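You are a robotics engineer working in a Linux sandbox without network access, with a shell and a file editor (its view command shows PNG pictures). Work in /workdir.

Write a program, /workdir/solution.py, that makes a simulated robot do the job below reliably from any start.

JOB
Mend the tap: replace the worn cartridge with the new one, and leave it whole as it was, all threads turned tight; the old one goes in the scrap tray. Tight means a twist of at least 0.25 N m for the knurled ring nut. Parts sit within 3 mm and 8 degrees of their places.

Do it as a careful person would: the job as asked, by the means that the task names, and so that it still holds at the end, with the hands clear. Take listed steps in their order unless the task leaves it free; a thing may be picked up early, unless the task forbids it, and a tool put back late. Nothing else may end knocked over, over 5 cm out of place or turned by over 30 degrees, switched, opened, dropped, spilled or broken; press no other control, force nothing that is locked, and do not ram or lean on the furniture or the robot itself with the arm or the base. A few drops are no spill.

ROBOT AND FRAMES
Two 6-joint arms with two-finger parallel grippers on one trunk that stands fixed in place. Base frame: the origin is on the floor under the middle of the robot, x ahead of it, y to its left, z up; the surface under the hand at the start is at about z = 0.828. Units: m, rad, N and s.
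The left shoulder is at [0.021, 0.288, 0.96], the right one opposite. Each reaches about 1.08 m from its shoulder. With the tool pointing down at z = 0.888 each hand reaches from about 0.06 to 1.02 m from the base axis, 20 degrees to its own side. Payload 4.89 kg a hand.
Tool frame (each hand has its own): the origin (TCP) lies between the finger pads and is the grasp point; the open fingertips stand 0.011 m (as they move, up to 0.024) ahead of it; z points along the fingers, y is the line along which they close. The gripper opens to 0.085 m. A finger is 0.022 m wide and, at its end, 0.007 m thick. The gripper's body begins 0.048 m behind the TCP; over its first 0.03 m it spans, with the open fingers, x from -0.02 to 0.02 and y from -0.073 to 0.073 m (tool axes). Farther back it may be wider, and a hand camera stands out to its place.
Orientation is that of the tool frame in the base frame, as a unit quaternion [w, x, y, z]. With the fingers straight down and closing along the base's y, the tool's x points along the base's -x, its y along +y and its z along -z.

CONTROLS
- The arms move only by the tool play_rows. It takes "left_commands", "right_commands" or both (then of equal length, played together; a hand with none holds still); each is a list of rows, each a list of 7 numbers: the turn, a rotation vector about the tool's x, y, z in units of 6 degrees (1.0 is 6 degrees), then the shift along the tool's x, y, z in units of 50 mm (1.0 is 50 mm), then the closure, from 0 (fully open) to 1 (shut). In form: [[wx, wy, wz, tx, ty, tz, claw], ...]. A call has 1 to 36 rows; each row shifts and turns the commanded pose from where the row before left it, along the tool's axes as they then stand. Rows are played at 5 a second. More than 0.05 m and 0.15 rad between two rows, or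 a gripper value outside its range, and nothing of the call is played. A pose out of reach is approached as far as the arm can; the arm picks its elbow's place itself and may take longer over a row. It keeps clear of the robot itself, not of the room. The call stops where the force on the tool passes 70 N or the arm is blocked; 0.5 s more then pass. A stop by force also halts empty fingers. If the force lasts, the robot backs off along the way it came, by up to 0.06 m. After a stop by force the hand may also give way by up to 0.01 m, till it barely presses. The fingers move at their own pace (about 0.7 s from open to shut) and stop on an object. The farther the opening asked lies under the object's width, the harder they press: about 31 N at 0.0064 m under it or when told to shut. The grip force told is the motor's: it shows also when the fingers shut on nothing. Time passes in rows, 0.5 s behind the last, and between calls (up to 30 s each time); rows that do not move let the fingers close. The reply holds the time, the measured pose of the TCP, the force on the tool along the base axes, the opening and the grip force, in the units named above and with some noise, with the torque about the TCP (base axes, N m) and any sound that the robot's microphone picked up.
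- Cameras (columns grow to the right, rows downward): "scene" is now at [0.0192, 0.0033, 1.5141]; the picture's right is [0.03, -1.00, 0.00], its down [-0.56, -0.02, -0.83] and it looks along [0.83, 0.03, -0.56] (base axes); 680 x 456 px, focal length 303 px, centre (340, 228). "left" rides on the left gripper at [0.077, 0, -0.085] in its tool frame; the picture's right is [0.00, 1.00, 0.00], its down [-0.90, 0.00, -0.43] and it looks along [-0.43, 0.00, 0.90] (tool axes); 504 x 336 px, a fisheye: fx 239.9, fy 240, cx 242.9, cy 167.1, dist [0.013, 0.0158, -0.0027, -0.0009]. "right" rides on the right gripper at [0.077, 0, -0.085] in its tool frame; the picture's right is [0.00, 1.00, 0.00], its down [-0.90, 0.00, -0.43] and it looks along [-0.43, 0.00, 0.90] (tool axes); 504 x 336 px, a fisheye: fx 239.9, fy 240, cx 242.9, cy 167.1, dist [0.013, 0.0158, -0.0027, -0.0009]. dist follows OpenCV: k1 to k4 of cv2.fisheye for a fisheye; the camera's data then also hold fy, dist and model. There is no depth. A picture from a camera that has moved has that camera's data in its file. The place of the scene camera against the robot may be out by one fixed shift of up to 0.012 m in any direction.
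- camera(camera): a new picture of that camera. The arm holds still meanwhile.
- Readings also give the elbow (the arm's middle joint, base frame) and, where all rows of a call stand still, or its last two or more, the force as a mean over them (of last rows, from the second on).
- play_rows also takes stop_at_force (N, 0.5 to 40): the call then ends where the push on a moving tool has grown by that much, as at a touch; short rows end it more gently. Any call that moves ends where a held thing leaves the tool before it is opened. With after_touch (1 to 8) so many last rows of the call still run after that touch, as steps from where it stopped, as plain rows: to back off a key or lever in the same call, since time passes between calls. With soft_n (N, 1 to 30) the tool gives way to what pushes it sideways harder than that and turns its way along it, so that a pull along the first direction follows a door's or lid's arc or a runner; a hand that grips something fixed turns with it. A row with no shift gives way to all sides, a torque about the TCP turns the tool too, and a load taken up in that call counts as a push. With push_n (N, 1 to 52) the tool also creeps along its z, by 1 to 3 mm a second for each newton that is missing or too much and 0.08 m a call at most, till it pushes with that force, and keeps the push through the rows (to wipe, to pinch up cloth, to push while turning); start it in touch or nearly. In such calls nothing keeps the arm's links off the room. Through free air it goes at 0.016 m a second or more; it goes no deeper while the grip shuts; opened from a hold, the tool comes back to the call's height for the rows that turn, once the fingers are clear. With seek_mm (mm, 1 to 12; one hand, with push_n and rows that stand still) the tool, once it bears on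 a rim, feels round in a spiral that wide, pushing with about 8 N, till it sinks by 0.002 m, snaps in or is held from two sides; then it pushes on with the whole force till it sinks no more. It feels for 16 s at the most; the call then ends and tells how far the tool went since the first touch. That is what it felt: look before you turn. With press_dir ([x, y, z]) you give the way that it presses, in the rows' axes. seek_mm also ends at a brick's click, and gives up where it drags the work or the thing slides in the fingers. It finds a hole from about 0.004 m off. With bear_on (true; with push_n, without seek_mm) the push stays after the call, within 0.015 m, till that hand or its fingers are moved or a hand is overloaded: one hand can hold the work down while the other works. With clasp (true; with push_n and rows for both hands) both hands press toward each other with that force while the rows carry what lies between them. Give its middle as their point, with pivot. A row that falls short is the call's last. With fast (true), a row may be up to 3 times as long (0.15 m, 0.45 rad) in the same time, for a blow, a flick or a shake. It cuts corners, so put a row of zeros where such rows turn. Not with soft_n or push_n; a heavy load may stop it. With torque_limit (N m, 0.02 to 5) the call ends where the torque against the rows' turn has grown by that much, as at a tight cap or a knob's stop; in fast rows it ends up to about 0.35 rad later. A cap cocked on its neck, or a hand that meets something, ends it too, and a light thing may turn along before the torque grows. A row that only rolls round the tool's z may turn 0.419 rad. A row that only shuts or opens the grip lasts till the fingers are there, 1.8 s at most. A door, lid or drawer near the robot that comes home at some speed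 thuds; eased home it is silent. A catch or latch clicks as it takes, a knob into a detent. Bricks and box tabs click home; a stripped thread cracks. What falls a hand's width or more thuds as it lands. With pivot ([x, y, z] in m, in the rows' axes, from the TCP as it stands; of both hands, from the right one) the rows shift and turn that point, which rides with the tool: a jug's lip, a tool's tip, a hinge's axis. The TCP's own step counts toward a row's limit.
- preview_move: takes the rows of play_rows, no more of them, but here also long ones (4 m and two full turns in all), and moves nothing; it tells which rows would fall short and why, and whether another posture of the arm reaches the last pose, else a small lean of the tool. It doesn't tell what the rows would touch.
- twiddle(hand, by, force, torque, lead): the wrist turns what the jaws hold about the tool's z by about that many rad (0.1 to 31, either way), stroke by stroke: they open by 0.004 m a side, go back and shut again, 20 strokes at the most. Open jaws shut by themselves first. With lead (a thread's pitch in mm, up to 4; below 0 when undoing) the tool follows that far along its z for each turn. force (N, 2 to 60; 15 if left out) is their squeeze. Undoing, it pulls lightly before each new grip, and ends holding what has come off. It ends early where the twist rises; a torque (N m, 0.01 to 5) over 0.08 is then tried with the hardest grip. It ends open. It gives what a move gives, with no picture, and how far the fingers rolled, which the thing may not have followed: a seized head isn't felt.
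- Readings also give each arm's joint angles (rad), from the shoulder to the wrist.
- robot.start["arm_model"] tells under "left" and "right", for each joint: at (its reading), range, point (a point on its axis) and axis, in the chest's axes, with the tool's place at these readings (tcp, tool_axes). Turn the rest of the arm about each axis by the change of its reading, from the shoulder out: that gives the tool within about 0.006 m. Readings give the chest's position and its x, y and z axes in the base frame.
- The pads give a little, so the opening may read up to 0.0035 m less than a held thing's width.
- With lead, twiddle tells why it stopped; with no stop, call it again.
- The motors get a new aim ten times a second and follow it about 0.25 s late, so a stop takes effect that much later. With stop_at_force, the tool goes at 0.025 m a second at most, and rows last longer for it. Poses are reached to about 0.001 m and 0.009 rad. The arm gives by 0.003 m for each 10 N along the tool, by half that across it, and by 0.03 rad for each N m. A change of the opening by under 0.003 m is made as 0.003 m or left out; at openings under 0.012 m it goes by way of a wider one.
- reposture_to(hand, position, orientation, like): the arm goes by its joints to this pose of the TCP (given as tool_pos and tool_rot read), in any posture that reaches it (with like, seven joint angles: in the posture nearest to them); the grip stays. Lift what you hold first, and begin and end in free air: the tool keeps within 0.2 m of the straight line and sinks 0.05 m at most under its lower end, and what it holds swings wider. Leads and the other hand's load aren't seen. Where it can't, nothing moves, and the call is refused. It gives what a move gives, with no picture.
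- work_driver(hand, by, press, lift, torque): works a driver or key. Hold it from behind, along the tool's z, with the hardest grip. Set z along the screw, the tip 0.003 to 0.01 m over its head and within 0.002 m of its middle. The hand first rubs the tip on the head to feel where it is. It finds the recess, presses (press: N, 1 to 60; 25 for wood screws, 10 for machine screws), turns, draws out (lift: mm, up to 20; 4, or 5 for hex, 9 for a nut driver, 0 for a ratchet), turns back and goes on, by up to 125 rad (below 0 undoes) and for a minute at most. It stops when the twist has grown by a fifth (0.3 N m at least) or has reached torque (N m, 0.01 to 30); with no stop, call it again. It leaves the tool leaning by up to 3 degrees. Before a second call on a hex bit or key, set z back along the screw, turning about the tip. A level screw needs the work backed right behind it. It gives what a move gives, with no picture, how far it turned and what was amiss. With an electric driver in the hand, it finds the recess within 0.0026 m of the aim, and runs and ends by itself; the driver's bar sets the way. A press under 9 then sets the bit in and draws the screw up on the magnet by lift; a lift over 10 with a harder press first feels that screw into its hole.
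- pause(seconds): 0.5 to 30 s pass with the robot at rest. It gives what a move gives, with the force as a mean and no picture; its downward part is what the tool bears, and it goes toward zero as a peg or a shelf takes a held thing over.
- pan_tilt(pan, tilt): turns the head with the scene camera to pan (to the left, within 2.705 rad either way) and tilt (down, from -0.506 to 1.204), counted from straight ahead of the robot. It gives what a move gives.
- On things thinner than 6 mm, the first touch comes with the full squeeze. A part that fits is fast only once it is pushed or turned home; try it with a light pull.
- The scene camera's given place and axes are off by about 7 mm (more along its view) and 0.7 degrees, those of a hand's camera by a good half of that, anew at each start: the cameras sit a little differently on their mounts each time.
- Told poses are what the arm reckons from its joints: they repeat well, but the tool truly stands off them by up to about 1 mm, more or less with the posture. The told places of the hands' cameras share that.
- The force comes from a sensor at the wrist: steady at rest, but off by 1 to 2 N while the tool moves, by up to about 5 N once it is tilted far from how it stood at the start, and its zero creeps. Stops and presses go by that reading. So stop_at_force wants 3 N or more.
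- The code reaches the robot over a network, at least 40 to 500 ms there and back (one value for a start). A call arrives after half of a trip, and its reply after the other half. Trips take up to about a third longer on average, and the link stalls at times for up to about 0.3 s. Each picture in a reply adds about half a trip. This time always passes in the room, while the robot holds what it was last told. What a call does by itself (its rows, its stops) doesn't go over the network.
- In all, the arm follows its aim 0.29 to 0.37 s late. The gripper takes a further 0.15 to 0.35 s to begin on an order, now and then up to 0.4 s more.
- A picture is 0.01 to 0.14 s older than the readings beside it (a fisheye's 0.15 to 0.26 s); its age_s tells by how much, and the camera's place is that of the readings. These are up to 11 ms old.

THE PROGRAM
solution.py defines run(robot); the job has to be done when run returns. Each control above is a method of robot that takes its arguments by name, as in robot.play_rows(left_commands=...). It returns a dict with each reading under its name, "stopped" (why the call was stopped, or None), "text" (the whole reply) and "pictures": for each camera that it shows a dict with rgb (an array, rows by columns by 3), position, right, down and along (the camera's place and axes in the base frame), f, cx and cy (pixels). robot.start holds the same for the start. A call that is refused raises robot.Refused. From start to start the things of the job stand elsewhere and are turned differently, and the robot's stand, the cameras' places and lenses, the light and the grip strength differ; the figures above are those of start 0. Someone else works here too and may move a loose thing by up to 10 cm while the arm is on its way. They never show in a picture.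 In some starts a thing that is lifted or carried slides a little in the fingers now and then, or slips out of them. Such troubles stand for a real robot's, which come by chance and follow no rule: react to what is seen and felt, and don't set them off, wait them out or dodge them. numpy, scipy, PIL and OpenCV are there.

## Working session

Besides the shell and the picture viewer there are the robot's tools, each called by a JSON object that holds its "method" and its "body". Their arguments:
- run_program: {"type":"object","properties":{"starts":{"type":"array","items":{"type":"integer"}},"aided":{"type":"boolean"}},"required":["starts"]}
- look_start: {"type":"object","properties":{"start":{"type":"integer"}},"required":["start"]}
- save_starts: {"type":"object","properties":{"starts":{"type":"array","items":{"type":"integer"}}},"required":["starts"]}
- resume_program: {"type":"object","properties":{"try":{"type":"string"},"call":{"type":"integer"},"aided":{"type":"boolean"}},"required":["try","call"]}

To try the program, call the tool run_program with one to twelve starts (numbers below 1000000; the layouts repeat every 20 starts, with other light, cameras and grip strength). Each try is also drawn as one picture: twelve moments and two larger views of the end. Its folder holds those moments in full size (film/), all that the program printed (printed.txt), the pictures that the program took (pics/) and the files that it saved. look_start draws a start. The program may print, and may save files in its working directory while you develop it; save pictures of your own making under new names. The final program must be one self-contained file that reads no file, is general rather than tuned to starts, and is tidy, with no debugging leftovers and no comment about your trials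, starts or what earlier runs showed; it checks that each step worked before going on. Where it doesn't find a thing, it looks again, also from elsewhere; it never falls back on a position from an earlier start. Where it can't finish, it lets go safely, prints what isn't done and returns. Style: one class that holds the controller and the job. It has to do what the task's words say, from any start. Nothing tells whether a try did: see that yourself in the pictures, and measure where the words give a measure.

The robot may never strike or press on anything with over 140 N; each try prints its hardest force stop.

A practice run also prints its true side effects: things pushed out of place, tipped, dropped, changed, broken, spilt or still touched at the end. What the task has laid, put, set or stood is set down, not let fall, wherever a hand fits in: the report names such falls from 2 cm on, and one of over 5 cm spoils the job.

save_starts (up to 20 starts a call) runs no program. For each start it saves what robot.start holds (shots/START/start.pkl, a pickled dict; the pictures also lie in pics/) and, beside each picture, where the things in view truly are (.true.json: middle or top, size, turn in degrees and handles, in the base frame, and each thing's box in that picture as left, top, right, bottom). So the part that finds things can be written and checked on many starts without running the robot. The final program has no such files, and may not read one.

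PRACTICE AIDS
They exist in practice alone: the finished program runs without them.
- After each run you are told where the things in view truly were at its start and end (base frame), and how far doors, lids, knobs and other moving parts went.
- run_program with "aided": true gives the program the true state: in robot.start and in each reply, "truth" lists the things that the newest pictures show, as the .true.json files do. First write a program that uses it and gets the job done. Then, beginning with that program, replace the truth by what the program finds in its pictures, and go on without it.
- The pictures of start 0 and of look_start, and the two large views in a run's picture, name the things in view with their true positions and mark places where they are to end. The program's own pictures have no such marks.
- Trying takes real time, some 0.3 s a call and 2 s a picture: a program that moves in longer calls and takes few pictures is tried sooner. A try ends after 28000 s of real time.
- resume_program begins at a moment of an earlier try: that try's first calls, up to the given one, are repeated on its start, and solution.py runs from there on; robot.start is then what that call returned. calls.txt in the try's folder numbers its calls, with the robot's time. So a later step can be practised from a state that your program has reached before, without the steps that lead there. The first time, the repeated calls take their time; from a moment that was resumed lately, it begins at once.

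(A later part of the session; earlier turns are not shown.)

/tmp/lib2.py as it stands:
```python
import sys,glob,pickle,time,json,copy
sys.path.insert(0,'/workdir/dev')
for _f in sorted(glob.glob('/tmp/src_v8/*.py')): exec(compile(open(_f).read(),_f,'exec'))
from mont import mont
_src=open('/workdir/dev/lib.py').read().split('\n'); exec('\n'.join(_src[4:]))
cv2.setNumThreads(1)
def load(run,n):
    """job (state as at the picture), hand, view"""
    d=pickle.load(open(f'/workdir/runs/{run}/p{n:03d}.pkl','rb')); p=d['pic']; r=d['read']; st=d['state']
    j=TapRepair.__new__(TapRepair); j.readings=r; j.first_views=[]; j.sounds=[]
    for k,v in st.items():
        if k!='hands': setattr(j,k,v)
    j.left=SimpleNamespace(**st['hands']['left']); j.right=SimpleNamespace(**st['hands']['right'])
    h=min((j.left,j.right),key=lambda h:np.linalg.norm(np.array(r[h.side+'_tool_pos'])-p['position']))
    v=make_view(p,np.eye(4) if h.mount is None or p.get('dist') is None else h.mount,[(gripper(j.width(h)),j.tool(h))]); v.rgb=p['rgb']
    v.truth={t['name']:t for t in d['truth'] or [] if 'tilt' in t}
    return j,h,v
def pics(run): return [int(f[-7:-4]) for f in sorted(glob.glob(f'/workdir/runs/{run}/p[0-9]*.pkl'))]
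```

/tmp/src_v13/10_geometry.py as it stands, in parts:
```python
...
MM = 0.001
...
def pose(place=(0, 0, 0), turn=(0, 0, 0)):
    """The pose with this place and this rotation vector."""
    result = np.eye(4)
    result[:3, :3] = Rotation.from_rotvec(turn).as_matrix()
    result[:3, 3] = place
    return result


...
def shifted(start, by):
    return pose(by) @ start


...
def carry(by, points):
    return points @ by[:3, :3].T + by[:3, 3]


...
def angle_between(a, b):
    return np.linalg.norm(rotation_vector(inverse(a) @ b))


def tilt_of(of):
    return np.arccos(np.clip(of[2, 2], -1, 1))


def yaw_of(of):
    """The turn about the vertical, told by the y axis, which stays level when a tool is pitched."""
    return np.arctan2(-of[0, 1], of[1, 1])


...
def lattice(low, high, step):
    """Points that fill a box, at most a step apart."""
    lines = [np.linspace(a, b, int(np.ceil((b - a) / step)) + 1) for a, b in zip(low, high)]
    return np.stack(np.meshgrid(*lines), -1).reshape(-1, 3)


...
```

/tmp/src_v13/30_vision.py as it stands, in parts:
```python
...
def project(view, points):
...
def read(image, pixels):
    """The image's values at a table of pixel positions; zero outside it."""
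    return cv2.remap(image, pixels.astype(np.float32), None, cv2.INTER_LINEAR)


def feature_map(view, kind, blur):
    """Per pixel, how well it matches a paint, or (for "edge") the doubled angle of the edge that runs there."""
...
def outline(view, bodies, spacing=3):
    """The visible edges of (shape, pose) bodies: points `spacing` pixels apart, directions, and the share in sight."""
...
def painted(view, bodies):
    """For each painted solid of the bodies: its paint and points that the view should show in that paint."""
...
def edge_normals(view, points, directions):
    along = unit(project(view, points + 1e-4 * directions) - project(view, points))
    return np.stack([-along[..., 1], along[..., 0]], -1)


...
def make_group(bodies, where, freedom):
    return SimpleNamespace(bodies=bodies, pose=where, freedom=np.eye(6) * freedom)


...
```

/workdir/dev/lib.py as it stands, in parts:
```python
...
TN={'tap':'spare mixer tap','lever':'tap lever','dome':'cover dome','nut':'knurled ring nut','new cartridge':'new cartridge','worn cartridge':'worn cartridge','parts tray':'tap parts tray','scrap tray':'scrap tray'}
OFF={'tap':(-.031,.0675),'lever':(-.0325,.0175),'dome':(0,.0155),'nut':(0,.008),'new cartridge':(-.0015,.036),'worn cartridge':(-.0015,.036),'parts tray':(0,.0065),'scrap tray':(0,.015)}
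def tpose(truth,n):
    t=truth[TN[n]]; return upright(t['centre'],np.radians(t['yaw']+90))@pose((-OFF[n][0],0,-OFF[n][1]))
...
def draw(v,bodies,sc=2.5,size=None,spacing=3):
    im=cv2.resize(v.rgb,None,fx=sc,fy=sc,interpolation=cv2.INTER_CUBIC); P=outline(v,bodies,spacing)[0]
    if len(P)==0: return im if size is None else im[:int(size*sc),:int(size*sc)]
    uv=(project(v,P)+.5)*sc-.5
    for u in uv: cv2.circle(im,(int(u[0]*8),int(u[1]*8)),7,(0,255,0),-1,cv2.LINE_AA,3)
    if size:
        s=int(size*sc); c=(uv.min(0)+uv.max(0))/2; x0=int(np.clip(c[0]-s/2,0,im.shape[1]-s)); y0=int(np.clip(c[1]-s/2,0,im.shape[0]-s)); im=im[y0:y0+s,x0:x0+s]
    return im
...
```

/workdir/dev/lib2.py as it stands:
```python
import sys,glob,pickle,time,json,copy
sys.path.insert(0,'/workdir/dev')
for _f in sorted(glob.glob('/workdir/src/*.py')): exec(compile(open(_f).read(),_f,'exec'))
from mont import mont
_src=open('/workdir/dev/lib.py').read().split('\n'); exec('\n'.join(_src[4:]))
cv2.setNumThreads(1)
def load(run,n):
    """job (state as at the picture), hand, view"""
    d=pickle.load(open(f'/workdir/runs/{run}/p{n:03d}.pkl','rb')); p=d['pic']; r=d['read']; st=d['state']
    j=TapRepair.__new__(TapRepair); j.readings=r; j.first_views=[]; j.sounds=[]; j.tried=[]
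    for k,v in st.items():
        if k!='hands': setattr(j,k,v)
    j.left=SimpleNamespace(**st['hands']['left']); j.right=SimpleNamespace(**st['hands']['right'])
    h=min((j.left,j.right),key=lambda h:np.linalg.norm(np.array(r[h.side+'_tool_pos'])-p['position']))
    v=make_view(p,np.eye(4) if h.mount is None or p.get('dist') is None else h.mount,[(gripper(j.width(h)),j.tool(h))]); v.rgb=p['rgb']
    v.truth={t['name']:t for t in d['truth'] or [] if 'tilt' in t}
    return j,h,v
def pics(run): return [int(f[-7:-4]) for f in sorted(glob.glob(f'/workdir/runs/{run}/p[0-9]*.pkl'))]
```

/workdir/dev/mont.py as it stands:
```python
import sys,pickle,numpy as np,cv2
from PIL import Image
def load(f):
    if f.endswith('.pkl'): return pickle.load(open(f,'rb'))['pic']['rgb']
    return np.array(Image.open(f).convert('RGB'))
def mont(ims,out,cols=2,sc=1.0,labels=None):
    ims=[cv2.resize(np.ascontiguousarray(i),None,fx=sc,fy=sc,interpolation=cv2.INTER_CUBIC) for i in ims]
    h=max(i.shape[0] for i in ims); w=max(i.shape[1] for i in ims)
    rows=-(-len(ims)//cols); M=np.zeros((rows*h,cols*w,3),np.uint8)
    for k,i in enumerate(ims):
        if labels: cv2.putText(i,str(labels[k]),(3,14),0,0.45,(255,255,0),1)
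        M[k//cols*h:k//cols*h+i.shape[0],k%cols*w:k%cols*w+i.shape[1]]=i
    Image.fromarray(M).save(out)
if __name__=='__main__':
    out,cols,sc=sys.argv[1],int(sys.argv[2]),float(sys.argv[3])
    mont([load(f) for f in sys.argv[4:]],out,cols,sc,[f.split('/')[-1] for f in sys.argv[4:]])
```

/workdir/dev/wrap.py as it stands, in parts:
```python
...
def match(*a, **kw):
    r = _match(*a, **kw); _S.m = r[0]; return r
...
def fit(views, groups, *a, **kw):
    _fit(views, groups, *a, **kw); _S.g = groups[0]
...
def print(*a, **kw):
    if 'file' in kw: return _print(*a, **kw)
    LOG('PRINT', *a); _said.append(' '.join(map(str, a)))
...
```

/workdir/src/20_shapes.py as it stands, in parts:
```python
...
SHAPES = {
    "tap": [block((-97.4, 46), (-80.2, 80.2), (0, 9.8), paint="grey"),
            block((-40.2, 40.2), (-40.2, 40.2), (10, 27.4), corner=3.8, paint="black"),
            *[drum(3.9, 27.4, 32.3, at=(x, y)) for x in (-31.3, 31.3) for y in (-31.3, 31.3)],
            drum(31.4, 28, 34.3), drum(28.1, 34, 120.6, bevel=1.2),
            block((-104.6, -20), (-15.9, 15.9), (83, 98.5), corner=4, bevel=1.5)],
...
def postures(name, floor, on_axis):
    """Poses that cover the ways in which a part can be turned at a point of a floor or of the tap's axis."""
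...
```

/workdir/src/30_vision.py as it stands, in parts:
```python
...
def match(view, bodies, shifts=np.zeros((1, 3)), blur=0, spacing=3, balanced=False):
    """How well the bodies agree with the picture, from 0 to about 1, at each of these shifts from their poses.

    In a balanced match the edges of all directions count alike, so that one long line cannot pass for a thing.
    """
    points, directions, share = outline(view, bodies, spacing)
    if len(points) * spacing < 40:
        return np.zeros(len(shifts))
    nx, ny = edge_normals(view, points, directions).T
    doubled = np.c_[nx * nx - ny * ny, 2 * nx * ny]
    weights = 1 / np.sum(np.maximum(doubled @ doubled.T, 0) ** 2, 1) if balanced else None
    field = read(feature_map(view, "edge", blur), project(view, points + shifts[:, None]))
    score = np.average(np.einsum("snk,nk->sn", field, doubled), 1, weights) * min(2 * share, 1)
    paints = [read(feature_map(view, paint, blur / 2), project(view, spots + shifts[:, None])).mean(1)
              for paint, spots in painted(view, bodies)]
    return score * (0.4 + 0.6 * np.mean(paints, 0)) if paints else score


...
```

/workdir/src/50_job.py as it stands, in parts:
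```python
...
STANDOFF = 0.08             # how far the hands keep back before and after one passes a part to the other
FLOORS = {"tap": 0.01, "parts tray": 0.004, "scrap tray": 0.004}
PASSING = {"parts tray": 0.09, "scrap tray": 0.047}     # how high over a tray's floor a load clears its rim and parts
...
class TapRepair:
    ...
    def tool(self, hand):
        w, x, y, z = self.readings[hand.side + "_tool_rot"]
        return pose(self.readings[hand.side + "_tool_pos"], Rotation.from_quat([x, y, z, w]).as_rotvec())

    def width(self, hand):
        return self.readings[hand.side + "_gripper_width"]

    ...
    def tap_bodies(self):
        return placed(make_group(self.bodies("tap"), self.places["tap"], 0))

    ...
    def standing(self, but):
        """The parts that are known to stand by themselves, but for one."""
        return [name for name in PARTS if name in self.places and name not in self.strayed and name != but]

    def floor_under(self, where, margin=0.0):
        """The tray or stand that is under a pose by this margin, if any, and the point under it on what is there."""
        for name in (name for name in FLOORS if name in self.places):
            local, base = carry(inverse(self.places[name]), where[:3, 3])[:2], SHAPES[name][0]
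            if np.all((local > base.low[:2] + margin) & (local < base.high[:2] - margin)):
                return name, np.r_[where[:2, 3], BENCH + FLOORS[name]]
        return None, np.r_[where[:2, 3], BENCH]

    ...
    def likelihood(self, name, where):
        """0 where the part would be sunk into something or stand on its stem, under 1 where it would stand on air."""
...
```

```bash
cd /workdir; grep -v ' \. [lr] ' runs/051_start244/log.txt | cut -c1-170; grep -c "stop_a.*force on the tool" runs/051_start244/log.txt; grep "force on the tool" runs/051_start244/log.txt | cut -c1-150
```

```text
  0 t631  LEAFLET 10
  1 t634  > press_on lever
  1 t634   > offer left lever
  1 t634    > recover left lever
  1 t634     > find left lever
 12 t656      = inspect left lever at [530.4 407.5 847. ] q0.25 err [-6.2 40.8 -3.6] yaw -169.1 tilt 41.6/0 cpu31
 26 t709      = inspect left lever at [557.2  70.5 998. ] q0.00 err [ -19.3 -334.5  166.5] yaw -26.0 tilt 0.0/0 cpu12
 26 t709      !! the lever is not to be seen
 26 t709  PRINT Trouble while trying to lever: the lever is not to be seen
 26 t709  > press_on lever
 26 t709   > offer left lever
 26 t709    > recover left lever
 26 t709     > find left lever
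 41 t754      = inspect left lever at [530.4 407.5 847. ] q0.55 err [0.4 0.1 0.1] yaw 0.3 tilt 3.2/0 cpu32
 41 t754     > any_grip left lever
 51 t803     > stand_up lever
 53 t804      = measure_grip left lever q0.64 grip [-42.    0.2  42. ] [ 0. -0.] err [0.4 0.4 0.1] yaw 0.2 tilt 0.1/0 PRIOR [ 0.4  0.3 -0. ] yaw 0.0 tilt 0.2/0 cpu0
 54 t806      > put_down left
 59 t813       = measure_grip left lever q0.67 grip [-42.    0.4  42.3] [ 0. -0.] err [ 0.9  0.2 -0.1] yaw 0.1 tilt 0.2/1 PRIOR [0.9 0.  0.2] yaw -0.1 tilt 0.2/1 cpu0
 59 t813       = measure parts tray True q0.78 err [ 1.8 -0.1  0.5] yaw 0.1 tilt 0.0/0 cpu0
 67 t826       = measure lever True q0.66 err [-0.2 -0.3  0.5] yaw -0.2 tilt 0.0/0 cpu0
 67 t826    > pick_up left lever
 73 t832     = measure lever True q0.74 err [-0.4 -0.3  0.5] yaw 0.0 tilt 0.0/0 cpu0
 84 t851    = measure_grip left lever q0.56 grip [ 0.2  0.3 24.5] [ 0.  -0.3] err [0.  0.  0.9] yaw 0.9 tilt 0.2/0 PRIOR [-0.2  0.3  0.6] yaw 0.6 tilt 0.2/0 cpu0
 84 t851    = measure tap True q0.74 err [-0.6  0.3  0.5] yaw 0.1 tilt 0.0/0 cpu0
 85 t853    = gap left 24.3 cpu0
 86 t856    = gap left 1.3 cpu0
 93 t866    = measure tap True q0.66 err [-0.5  0.5  0.5] yaw 0.1 tilt 0.0/0 cpu1
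 93 t866   = confirm left lever dz 0.4 err [ 0.3 -0.4 -0.1] yaw 0.3 tilt 0.0/0 cpu1
 93 t866   !! forced
 93 t866  PRINT Trouble while trying to lever: forced
 93 t866  > press_on lever
 93 t866   > offer left lever
 93 t866    > recover left lever
 93 t866     > find left lever
107 t889      = inspect left lever at [556.7  70.1 998. ] q0.63 err [ 0.9 -0.9 -0.9] yaw 0.5 tilt 6.6/0 cpu12
107 t889    > pick_up left lever
111 t908     = measure lever True q0.70 err [ 0.7 -0.4 -0.9] yaw -0.6 tilt 6.6/0 cpu0
121 t921    = measure_grip left lever q0.66 grip [ 0.6 -0.7 25.3] [0.2 0.7] err [ 0.5 -0.3  1.1] yaw 0.3 tilt 0.1/3 PRIOR [ 0.5 -0.3  0.9] yaw -0.0 tilt 0.1/3 cpu0
121 t921    = measure tap True q0.76 err [-0.5  0.6  0.5] yaw 0.2 tilt 0.0/0 cpu0
122 t923    = gap left 24.4 cpu0
123 t925    = gap left 15.5 cpu0
123 t925    = gap left 15.5 cpu0
124 t926    = gap left 16.1 cpu0
126 t928    = measure_grip left lever q0.63 grip [ 0.6 -0.6 24.6] [0.2 0.7] err [ 0.4 -0.5  1.5] yaw 0.2 tilt 0.3/2 PRIOR [ 0.4 -0.7  0.8] yaw 0.3 tilt 0.3/2 cpu0
126 t928    = gap left 16.4 cpu0
127 t929    = gap left 15.9 cpu0
128 t933    = gap left -0.4 cpu0
129 t934    = gap left -0.4 cpu0
136 t944    = measure tap True q0.68 err [-0.2  0.6  0.5] yaw 0.0 tilt 0.0/0 cpu1
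136 t944   = confirm left lever dz -3.4 err [ 0.4  0.9 -3.9] yaw -0.2 tilt 0.0/0 cpu1
140 t953  PRINT DONE
8
 62 t820       . l 19 stop_a=3.5 at [527.1 257.1 873.9] F [0.1 0.8 0.5] Tz 0.02 w18.0 the force on the tool changed by a 
 86 t856    . l 14 stop_a=6 at [ 585.7   85.  1007.3] F [-1.   1.   1.5] Tz 0.01 w41.6 the force on the tool changed by a 
 90 t864   . l 19 stop_a=26 at [ 585.4   84.9 1033.2] F [0.5 0.6 3.4] Tz 0.01 w22.4 the force on the tool changed by a snap
123 t925    . l 14 stop_a=6 at [ 586.1   85.6 1021.8] F [-0.7  0.4  0.1] Tz 0.01 w41.6 the force on the tool changed by a 
124 t926    . l 11 stop_a=6 at [ 585.5   86.  1022.4] F [ 1.6 -0.8  0.5] Tz 0.02 w41.6 the force on the tool changed by a 
127 t929    . l 11 stop_a=6 at [ 585.9   85.9 1021.9] F [ 0.8 -0.3 -0.2] Tz 0.03 w41.6 the force on the tool changed by a 
129 t934    . l 4 stop_a=6 at [ 586.    86.1 1005.6] F [0.4 0.6 0.5] Tz 0.02 w41.6 the force on the tool changed by a 
133 t942   . l 19 stop_a=26 at [ 585.1   85.1 1033.3] F [-0.8  0.7  2.6] Tz 0.04 w22.4 the force on the tool changed by a 
```

```bash
cd /workdir; export OMP_NUM_THREADS=1 OPENBLAS_NUM_THREADS=1; ls runs/051_start244/p*.pkl | head -8 | tr '\n' ' '; cat > dev/y4.py <<'E'
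exec(open('/workdir/dev/lib2.py').read())
run=sys.argv[1]; ns=list(map(int,sys.argv[2].split(','))); point=np.array(eval(sys.argv[3]))*MM
L=[load(run,n) for n in ns]; vs=[x[2] for x in L]; j=L[-1][0]; T=tpose(vs[-1].truth,'lever'); shape=SHAPES['lever']
print('true',T[:3,3],np.degrees(yaw_of(T)),[match(v,[(shape,T)],balanced=True) for v in vs],[match(v,[(shape,T)],blur=4,spacing=6) for v in vs])
shifts = lattice((-.042, -.042, 0), (.042, .042, .018), 0.006)
floor=j.floor_under(pose(point))[1]; scored=[]
for where in postures('lever',floor,False):
    s=np.mean([match(v,[(shape,where)],shifts=shifts,blur=4,spacing=6) for v in vs],0); w=shifted(where,shifts[s.argmax()]); scored.append((s.max(),w))
scored.sort(key=first,reverse=True)
for k,(s,w) in enumerate(scored):
    if k<12 or angle_between(w,T)<0.3: print(k,'%.3f'%s,(w-T)[:3,3]/MM,'%.0f'%np.degrees(angle_between(w,T)),'tilt %.0f'%np.degrees(tilt_of(w)))
cv2.imwrite('view/a.png',np.vstack([np.hstack([draw(v,[(shape,W)],1.6,spacing=5) for v in vs]) for W in (T,scored[0][1])])[...,::-1])
E
python dev/y4.py 051_start244 7,12 "(530.4,407.5,847)"
```

```text
runs/051_start244/p007.pkl runs/051_start244/p012.pkl runs/051_start244/p018.pkl runs/051_start244/p022.pkl runs/051_start244/p026.pkl runs/051_start244/p031.pkl runs/051_start244/p036.pkl runs/051_start244/p041.pkl true [0.57 0.42 0.83] 26.0 [array([0.4]), array([0.5])] [array([0.52]), array([0.7])]
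0 0.814 [-63.43   1.73  13.47] 156 tilt 45
1 0.784 [-61.95  -0.94  16.  ] 178 tilt 48
2 0.783 [-4.19  1.73 13.47] 52 tilt 45
3 0.767 [ 0.27 -0.94 16.  ] 68 tilt 48
4 0.766 [-1.95 -9.75 22.  ] 79 tilt 48
5 0.757 [-63.43  -1.55  18.11] 158 tilt 68
6 0.747 [-1.44 40.29 34.51] 138 tilt 135
7 0.744 [-3.92 -6.17 19.47] 60 tilt 45
8 0.710 [-67.95  49.45  39.88] 178 tilt 132
9 0.704 [13.81 44.06 47.39] 114 tilt 112
10 0.693 [-71.6    1.33  14.5 ] 135 tilt 48
11 0.677 [ -5.63 -17.25  30.11] 78 tilt 67
47 0.552 [-2.08  2.97  0.5 ] 4 tilt 0
300 0.365 [31.27 35.25 12.5 ] 11 tilt 0
```

View /workdir/view/a.png

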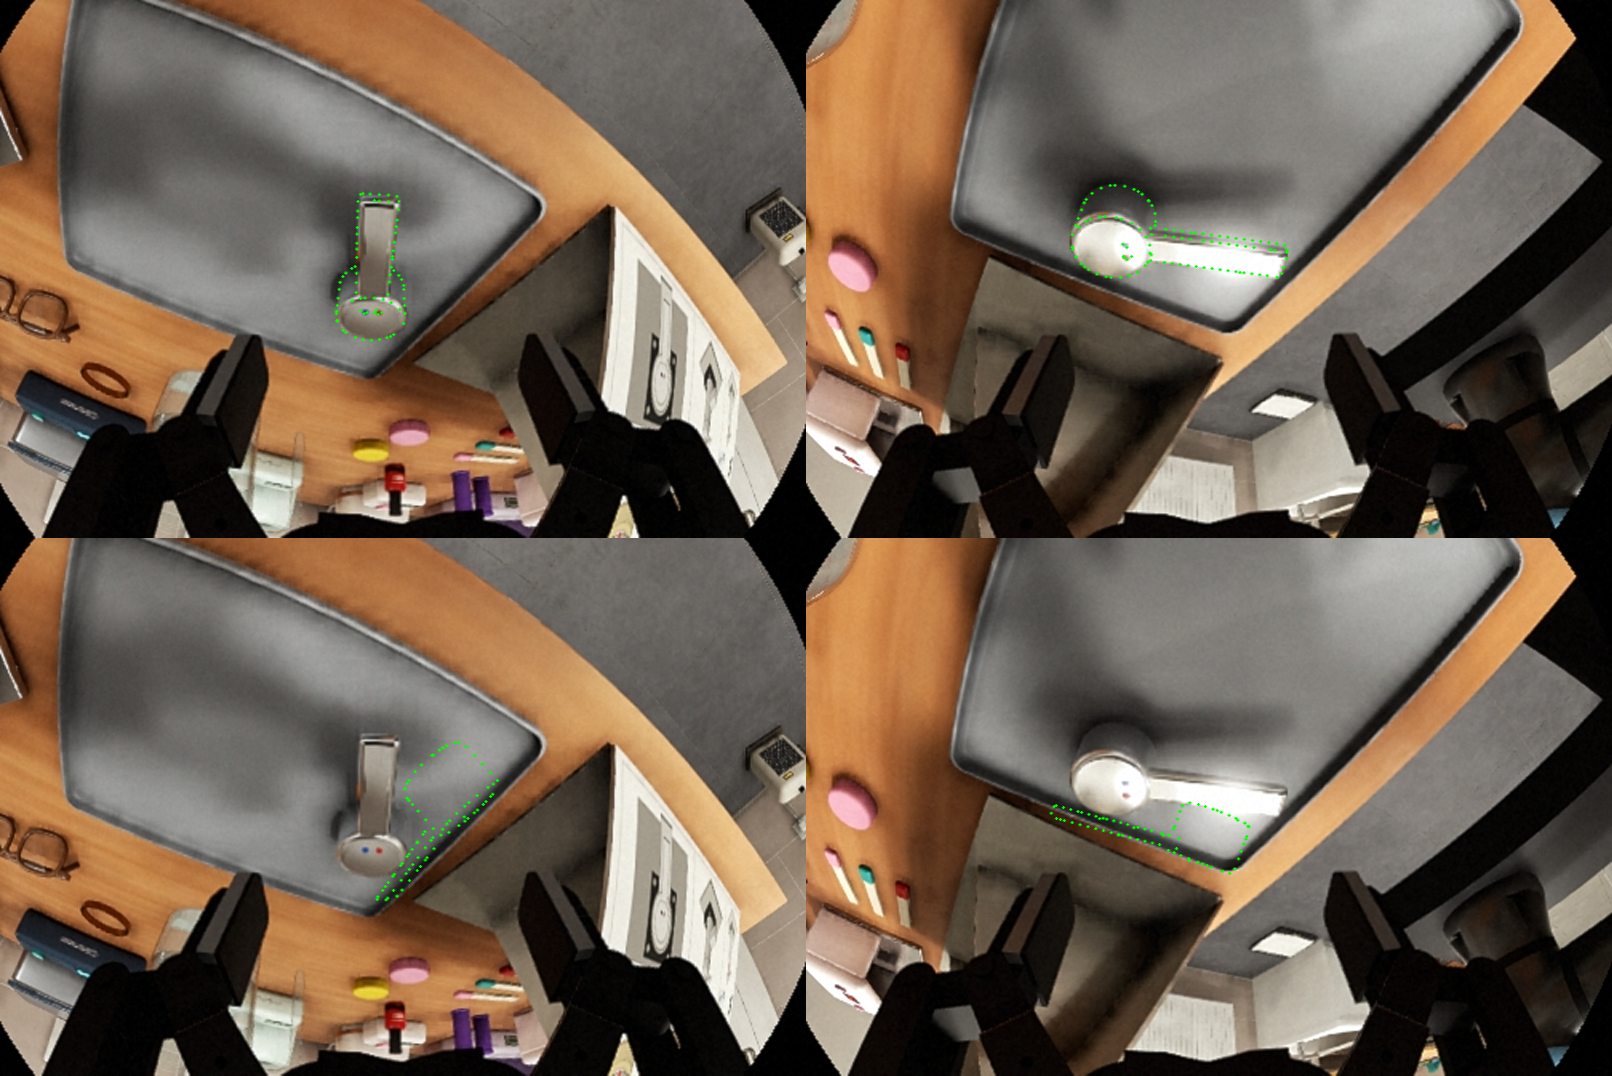

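```bash
cd /workdir; export OMP_NUM_THREADS=1 OPENBLAS_NUM_THREADS=1; grep -c "= inspect" runs/*/log.txt | grep -v ":0" | tr '\n' ' '; cat > dev/i2.py <<'E'
# collect the inspects whose target truly lay within the searched region
exec(open('/workdir/dev/lib2.py').read())
import re
cases=[]
for run in sorted(glob.glob('runs/0[345]*')):
    run=run[5:]
    try: lines=open(f'/workdir/runs/{run}/log.txt').readlines()
    except Exception: continue
    P=pics(run); prev=0
    for l in lines:
        m=re.match(r'\s*(\d+) t.*= inspect (left|right) (.*) at \[(.*?)\] q(-?[\d.]+)',l)
        if not m: continue
        n=int(m[1]); name=m[3]; point=np.array(m[4].split(),float)*MM
        ns=[p for p in P if max(prev,n-14)<p<=n][-3:]; prev=n
        try: L=[(k,*load(run,k)) for k in ns]
        except Exception: continue
        L=[x for x in L if x[1].width(x[2])>.08 and x[2].side==m[2] and x[1].tool(x[2])[2,2]>-.97]
        if len(L)<2: continue
        t=L[-1][3].truth.get(TN[name])
        if not t: continue
        cases.append(dict(run=run,ns=[x[0] for x in L],name=name,point=point,centre=np.array(t['centre']),tilt=t['tilt'],near=bool(np.abs(point-t['centre'])[:2].max()<.05 and abs(point[2]-t['centre'][2])<.05),old=float(m[5])))
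pickle.dump(cases,open('dev/cases.pkl','wb'))
import collections
print(collections.Counter((c['name'],c['near'],bool(c['point'][2]>.92)) for c in cases))
E
python dev/i2.py
```

```text
runs/016_start7/log.txt:2 runs/017_start10/log.txt:1 runs/017_start13/log.txt:1 runs/017_start19/log.txt:2 runs/017_start6/log.txt:2 runs/017_start9/log.txt:30 runs/018_start12/log.txt:1 runs/019_start0/log.txt:1 runs/019_start11/log.txt:11 runs/019_start3/log.txt:3 runs/019_start5/log.txt:9 runs/021_start20/log.txt:1 runs/021_start21/log.txt:1 runs/021_start23/log.txt:1 runs/021_start26/log.txt:1 runs/021_start27/log.txt:1 runs/022_start10/log.txt:1 runs/022_start4/log.txt:1 runs/023_start1/log.txt:4 runs/023_start10/log.txt:4 runs/023_start4/log.txt:2 runs/024_start3/log.txt:3 runs/024_start7/log.txt:2 runs/024_start8/log.txt:2 runs/025_start33/log.txt:3 runs/025_start35/log.txt:1 runs/027_start12/log.txt:3 runs/027_start32/log.txt:3 runs/027_start5/log.txt:13 runs/028_start5/log.txt:3 runs/028_start7/log.txt:13 runs/028_start9/log.txt:9 runs/029_start14/log.txt:4 runs/029_start16/log.txt:4 runs/029_start2/log.txt:4 runs/030_start16/log.txt:2 runs/030_start9/log.txt:2 runs/032_start42/log.txt:1 runs/032_start44/log.txt:1 runs/032_start46/log.txt:1 runs/032_start47/log.txt:1 runs/032_start49/log.txt:98 runs/033_start49/log.txt:2 runs/034_start49/log.txt:4 runs/035_start49/log.txt:1 runs/036_start1/log.txt:5 runs/036_start14/log.txt:5 runs/036_start23/log.txt:5 runs/036_start36/log.txt:5 runs/036_start48/log.txt:7 runs/037_start56/log.txt:7 runs/037_start58/log.txt:1 runs/038_start11/log.txt:4 runs/038_start13/log.txt:12 runs/038_start17/log.txt:184 runs/038_start2/log.txt:16 runs/038_start5/log.txt:125 runs/038_start8/log.txt:6 runs/039_start2/log.txt:3 runs/040_start67/log.txt:1 runs/040_start69/log.txt:1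 runs/043_start1006/log.txt:1 runs/044_start201/log.txt:30 runs/044_start210/log.txt:1 runs/044_start214/log.txt:2 runs/044_start215/log.txt:2 runs/045_start201/log.txt:1 runs/046_start220/log.txt:1 runs/046_start221/log.txt:3 runs/046_start223/log.txt:1 runs/046_start229/log.txt:1 runs/047_start232/log.txt:1 runs/047_start237/log.txt:1 runs/047_start241/log.txt:1 runs/049_start2013/log.txt:6 runs/050_start244/log.txt:9 runs/051_start244/log.txt:4 Counter({('worn cartridge', False, False): 68, ('lever', False, False): 44, ('nut', False, False): 31, ('worn cartridge', True, False): 29, ('lever', True, False): 18, ('nut', True, False): 15, ('worn cartridge', True, True): 11, ('lever', False, True): 11, ('worn cartridge', False, True): 10, ('nut', False, True): 7, ('nut', True, True): 6, ('lever', True, True): 6, ('dome', False, True): 5, ('new cartridge', False, True): 5, ('new cartridge', True, False): 4, ('dome', True, False): 2, ('dome', True, True): 1})
```

```bash
cd /workdir; export OMP_NUM_THREADS=1 OPENBLAS_NUM_THREADS=1; sed -i "s#runs/0\[345\]\*#runs/0[2345]*#" dev/i2.py; python dev/i2.py; cat > dev/i3.py <<'E'
exec(open('/workdir/dev/lib2.py').read())
cases=[c for c in pickle.load(open('dev/cases.pkl','rb')) if c['near'] and c['point'][2]<.92]
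seen=set(); keep=[]
for c in cases:
    k=(c['run'],c['name'],tuple(np.round(c['centre'],2)))
    if k in seen and c['name']!='lever': continue
    seen.add(k); keep.append(c)
keep.sort(key=lambda c:c['name']!='lever')
for c in keep[int(sys.argv[1])::2]:
  try:
    name=c['name']; L=[load(c['run'],n) for n in c['ns']]; vs=[x[2] for x in L]; j=L[-1][0]; shape=SHAPES[name]; t0=time.time()
    for v in vs:
        v.blockers += j.tap_bodies()+[(SHAPES[p], j.places[p]) for p in j.standing(name)]
    ms=[]
    for v in vs:
        m=SimpleNamespace(**vars(v)); m.maps={}; e=feature_map(m,'edge',0)
        for x,y in project(m,outline(m,[(SHAPES[t],j.places[t]) for t in ('parts tray','scrap tray')],1.5)[0]): cv2.circle(e,(round(x),round(y)),3,(0,0),-1)
        ms.append(m)
    shifts = lattice((-.042, -.042, 0), (.042, .042, .018), 0.006); floor=j.floor_under(pose(c['point']))[1]
    S={k:[] for k in 'ABCD'}
    for i,where in enumerate(postures(name,floor,False)):
        tot={k:0 for k in S}
        for v,m in zip(vs,ms):
            bodies=[(shape,where)]; points, directions, share = outline(v, bodies, 6)
            if len(points)*6<40: continue
            nx, ny = edge_normals(v, points, directions).T; doubled = np.c_[nx * nx - ny * ny, 2 * nx * ny]
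            w = 1 / np.sum(np.maximum(doubled @ doubled.T, 0) ** 2, 1); px=project(v, points + shifts[:, None])
            paints = [read(feature_map(v, paint, 2), project(v, spots + shifts[:, None])).mean(1) for paint, spots in painted(v, bodies)]
            f=min(2*share,1)*((0.4 + 0.6 * np.mean(paints, 0)) if paints else 1)
            for vv,(a,b) in ((v,'AB'),(m,'CD')):
                e=np.einsum("snk,nk->sn", read(feature_map(vv,'edge',4),px), doubled)
                tot[a]=tot[a]+e.mean(1)*f; tot[b]=tot[b]+np.average(e,1,w)*f
        for k in S:
            s=np.atleast_1d(tot[k]); S[k].append((s.max(),(i,s.argmax()),shifted(where,shifts[s.argmax()])))
    cache={}; out=[]
    for k in S:
        res=[]
        for r,(s,key,where) in enumerate(sorted(S[k],key=first,reverse=True)[:10]):
            if key not in cache:
                g=make_group([(shape,np.eye(4))],where,[0.005]*3+[0.1]*3); fit(vs,[g],reaches=(8, 6, 5, 4, 3, 2, 2, 1.5))
                sc=np.sort([match(v,[(shape,g.pose)],balanced=True) for v in vs],0)
                cache[key]=(np.minimum(sc,sc[-2]+.1).mean()*j.likelihood(name,g.pose),np.linalg.norm(carry(g.pose,np.array([OFF[name][0],0,OFF[name][1]]))-c['centre'])/MM)
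            res.append((*cache[key],r))
        b=max(res); out.append('%s q%.2f e%2.0f r%d'%(k,b[0],b[1],min(r for q,e,r in res if q>b[0]-.04)))
    print(c['run'],c['ns'][-1],name[:5],c['tilt'],len(vs),'|'.join(out),'%.0fs'%(time.time()-t0),flush=True)
  except Exception as e: print(c['run'],'ERR',repr(e)[:60],flush=True)
E
(timeout 560 python dev/i3.py 0 > /tmp/i3a.txt &) ; timeout 560 python dev/i3.py 1 > /tmp/i3b.txt; sleep 3; cat /tmp/i3a.txt /tmp/i3b.txt | sort -k3,3 -k1,1
```

```text
Counter({('worn cartridge', False, False): 83, ('lever', False, False): 48, ('nut', False, False): 45, ('worn cartridge', True, False): 32, ('lever', True, False): 25, ('nut', True, False): 20, ('worn cartridge', True, True): 17, ('nut', True, True): 13, ('new cartridge', True, False): 11, ('lever', False, True): 11, ('dome', True, False): 10, ('worn cartridge', False, True): 10, ('dome', True, True): 9, ('nut', False, True): 7, ('lever', True, True): 6, ('dome', False, True): 5, ('new cartridge', False, True): 5})
023_start1 249 dome 180 3 A q0.52 e 1 r8|B q0.52 e 1 r8|C q0.52 e 1 r1|D q0.52 e 1 r0 6s
023_start10 282 dome 180 3 A q0.43 e 1 r3|B q0.43 e 1 r1|C q0.43 e 1 r1|D q0.43 e 1 r0 6s
023_start10 327 dome 180 3 A q0.46 e 1 r0|B q0.46 e 1 r0|C q0.46 e 1 r0|D q0.46 e 1 r0 5s
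023_start4 236 dome 180 3 A q0.56 e 1 r0|B q0.56 e 1 r0|C q0.56 e 1 r0|D q0.56 e 1 r0 5s
029_start14 345 dome 180 3 A q0.43 e 6 r0|B q0.48 e 9 r7|C q0.43 e 6 r0|D q0.48 e 9 r7 5s
029_start16 334 dome 180 3 A q0.50 e10 r2|B q0.50 e10 r1|C q0.56 e 1 r3|D q0.56 e 1 r5 7s
029_start16 370 dome 169 3 A q0.52 e 2 r0|B q0.52 e 2 r0|C q0.50 e 2 r0|D q0.52 e 2 r0 6s
029_start2 306 dome 180 3 A q0.48 e 2 r1|B q0.48 e 2 r0|C q0.48 e 2 r1|D q0.48 e 2 r0 6s
038_start2 166 dome 3 3 A q0.55 e 1 r1|B q0.55 e 1 r0|C q0.55 e 1 r3|D q0.55 e 1 r1 5s
038_start8 408 dome 0 3 A q0.54 e 1 r0|B q0.54 e 1 r0|C q0.54 e 1 r0|D q0.54 e 1 r0 6s
021_start23 293 lever 0 3 A q0.55 e 0 r5|B q0.55 e 0 r0|C q0.55 e 0 r1|D q0.55 e 0 r0 22s
022_start10 109 lever 0 3 A q0.44 e 1 r1|B q0.44 e 1 r0|C q0.44 e 1 r1|D q0.44 e 1 r0 21s
023_start1 126 lever 176 3 A q0.58 e 2 r0|B q0.58 e 2 r0|C q0.58 e 2 r0|D q0.58 e 2 r0 22s
023_start10 131 lever 90 3 A q0.52 e 1 r4|B q0.52 e 1 r6|C q0.52 e 1 r4|D q0.52 e 1 r5 22s
029_start14 217 lever 176 3 A q0.58 e 1 r0|B q0.58 e 1 r0|C q0.58 e 1 r0|D q0.58 e 1 r0 19s
029_start16 247 lever 0 3 A q0.60 e 3 r0|B q0.60 e 3 r0|C q0.60 e 3 r1|D q0.60 e 3 r0 21s
029_start2 218 lever 0 3 A q0.54 e 1 r0|B q0.52 e 1 r0|C q0.52 e 1 r0|D q0.54 e 1 r0 21s
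033_start49 341 lever 169 3 A q0.65 e 1 r0|B q0.65 e 1 r0|C q0.65 e 1 r1|D q0.65 e 1 r0 20s
037_start56 334 lever 21 3 A q0.32 e16 r3|B q0.42 e 2 r5|C q0.32 e16 r3|D q0.42 e 2 r5 16s
037_start56 366 lever 21 3 A q0.42 e39 r8|B q0.46 e36 r3|C q0.42 e39 r8|D q0.46 e36 r3 16s
037_start56 454 lever 176 3 A q0.60 e 1 r0|B q0.60 e 1 r0|C q0.60 e 1 r0|D q0.60 e 1 r0 21s
037_start56 527 lever 0 3 A q0.54 e 1 r0|B q0.54 e 1 r0|C q0.54 e 1 r0|D q0.54 e 1 r0 22s
038_start11 137 lever 0 3 A q0.59 e 1 r0|B q0.59 e 1 r0|C q0.59 e 1 r0|D q0.59 e 1 r0 20s
038_start11 179 lever 0 3 A q0.63 e 1 r0|B q0.63 e 1 r0|C q0.63 e 1 r0|D q0.63 e 1 r0 22s
038_start13 552 lever 176 3 A q0.66 e 2 r0|B q0.66 e 2 r0|C q0.66 e 2 r0|D q0.66 e 2 r0 20s
038_start2 107 lever 13 3 A q0.48 e 4 r0|B q0.58 e 2 r4|C q0.58 e 2 r7|D q0.58 e 2 r4 21s
038_start2 87 lever 13 3 A q0.46 e 5 r8|B q0.50 e 3 r5|C q0.50 e 3 r4|D q0.50 e 3 r4 22s
038_start8 486 lever 90 3 A q0.58 e 2 r2|B q0.51 e 2 r2|C q0.58 e 2 r2|D q0.51 e 2 r4 21s
046_start221 106 lever 90 3 A q0.51 e 0 r1|B q0.51 e 0 r1|C q0.51 e 0 r0|D q0.51 e 0 r0 24s
049_start2013 186 lever 19 3 A q0.64 e 1 r7|B q0.44 e45 r0|C q0.63 e 1 r3|D q0.44 e45 r2 22s
050_start244 320 lever 0 3 A q0.20 e59 r3|B q0.31 e 2 r4|C q0.34 e 1 r0|D q0.31 e 2 r0 22s
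050_start244 340 lever 0 3 A q0.19 e63 r0|B q0.22 e54 r2|C q0.21 e 8 r8|D q0.26 e34 r3 21s
050_start244 475 lever 0 3 A q0.57 e 1 r0|B q0.57 e 1 r0|C q0.57 e 1 r0|D q0.57 e 1 r0 23s
051_start244 12 lever 0 2 A q0.28 e31 r4|B q0.47 e 1 r2|C q0.47 e 1 r0|D q0.47 e 1 r0 17s
051_start244 41 lever 0 3 A q0.55 e 0 r2|B q0.56 e 1 r0|C q0.55 e 0 r0|D q0.56 e 1 r0 22s
024_start3 121 new c 90 3 A q0.46 e 1 r0|B q0.46 e 1 r0|C q0.46 e 1 r0|D q0.46 e 1 r0 7s
024_start3 91 new c 90 3 A q0.47 e 2 r0|B q0.46 e 2 r0|C q0.46 e 2 r0|D q0.46 e 2 r0 8s
024_start7 100 new c 90 3 A q0.55 e 4 r0|B q0.56 e 4 r0|C q0.55 e 4 r0|D q0.56 e 4 r0 8s
024_start8 95 new c 90 3 A q0.57 e 0 r0|B q0.57 e 0 r0|C q0.57 e 0 r0|D q0.57 e 0 r0 7s
029_start14 87 new c 90 3 A q0.52 e 2 r0|B q0.52 e 2 r0|C q0.52 e 2 r0|D q0.52 e 2 r0 9s
029_start16 91 new c 90 3 A q0.48 e 2 r0|B q0.48 e 2 r0|C q0.48 e 2 r0|D q0.48 e 2 r0 8s
029_start2 92 new c 90 3 A q0.47 e 2 r0|B q0.47 e 2 r0|C q0.47 e 2 r0|D q0.47 e 2 r0 9s
030_start16 91 new c 90 3 A q0.46 e 1 r0|B q0.46 e 1 r0|C q0.46 e 1 r0|D q0.46 e 1 r0 8s
030_start9 97 new c 90 3 A q0.54 e 2 r0|B q0.54 e 2 r0|C q0.54 e 2 r0|D q0.54 e 2 r0 9s
038_start5 782 new c 0 3 A q0.51 e 2 r1|B q0.51 e 2 r1|C q0.51 e 2 r0|D q0.51 e 2 r1 10s
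038_start8 248 new c 0 3 A q0.53 e 1 r0|B q0.53 e 1 r0|C q0.53 e 1 r0|D q0.53 e 1 r0 7s
024_start3 401 nut 107 3 A q0.52 e 1 r0|B q0.52 e 1 r0|C q0.52 e 1 r0|D q0.52 e 1 r0 6s
024_start7 321 nut 180 3 A q0.48 e 1 r0|B q0.48 e 1 r0|C q0.48 e 1 r0|D q0.48 e 1 r0 6s
024_start8 316 nut 180 3 A q0.51 e 0 r0|B q0.51 e 0 r0|C q0.51 e 0 r0|D q0.51 e 0 r0 6s
029_start14 539 nut 180 3 A q0.51 e 1 r0|B q0.51 e 1 r0|C q0.51 e 1 r0|D q0.51 e 1 r0 6s
029_start2 487 nut 180 3 A q0.49 e 1 r0|B q0.49 e 1 r0|C q0.50 e 1 r0|D q0.49 e 1 r0 7s
030_start16 338 nut 180 3 A q0.55 e 1 r0|B q0.56 e 1 r0|C q0.55 e 1 r0|D q0.55 e 1 r0 9s
030_start9 334 nut 180 3 A q0.57 e 2 r0|B q0.57 e 2 r0|C q0.57 e 2 r0|D q0.57 e 2 r0 7s
032_start46 245 nut 0 3 A q0.82 e 1 r0|B q0.82 e 1 r0|C q0.82 e 1 r0|D q0.82 e 1 r0 8s
038_start17 387 nut 180 3 A q0.39 e 1 r6|B q0.35 e 1 r0|C q0.39 e 1 r6|D q0.39 e 1 r6 10s
038_start2 251 nut 0 3 A q0.78 e 1 r0|B q0.78 e 1 r0|C q0.78 e 1 r0|D q0.78 e 1 r0 9s
047_start232 240 nut 0 3 A q0.62 e 1 r0|B q0.62 e 1 r0|C q0.62 e 1 r0|D q0.62 e 1 r0 6s
025_start33 184 worn  91 3 A q0.33 e 3 r0|B q0.33 e 3 r0|C q0.33 e 3 r0|D q0.33 e 3 r0 5s
025_start33 240 worn  90 3 A q0.47 e 2 r0|B q0.47 e 2 r0|C q0.47 e 2 r0|D q0.47 e 2 r0 7s
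034_start49 61 worn  90 3 A q0.34 e 2 r1|B q0.34 e 2 r1|C q0.34 e 2 r1|D q0.34 e 2 r1 9s
038_start13 209 worn  90 3 A q0.41 e 3 r0|B q0.41 e 3 r0|C q0.41 e 3 r0|D q0.41 e 3 r0 9s
038_start13 354 worn  90 3 A q0.43 e 3 r0|B q0.43 e 3 r0|C q0.43 e 3 r0|D q0.43 e 3 r0 10s
038_start2 315 worn  76 3 A q0.45 e 1 r2|B q0.45 e 1 r2|C q0.45 e 1 r2|D q0.45 e 1 r2 7s
038_start5 244 worn  74 3 A q0.35 e 5 r0|B q0.35 e 5 r0|C q0.35 e 5 r0|D q0.35 e 5 r1 7s
038_start5 595 worn  90 3 A q0.39 e 4 r0|B q0.39 e 4 r0|C q0.39 e 4 r0|D q0.39 e 4 r0 7s
039_start2 55 worn  90 3 A q0.41 e 1 r0|B q0.41 e 1 r0|C q0.42 e 1 r0|D q0.42 e 1 r0 7s
044_start215 200 worn  0 3 A q0.31 e 1 r0|B q0.31 e 1 r0|C q0.31 e 1 r0|D q0.31 e 1 r0 5s
046_start221 260 worn  0 3 A q0.53 e 3 r0|B q0.53 e 3 r0|C q0.53 e 3 r0|D q0.53 e 3 r0 7s
```

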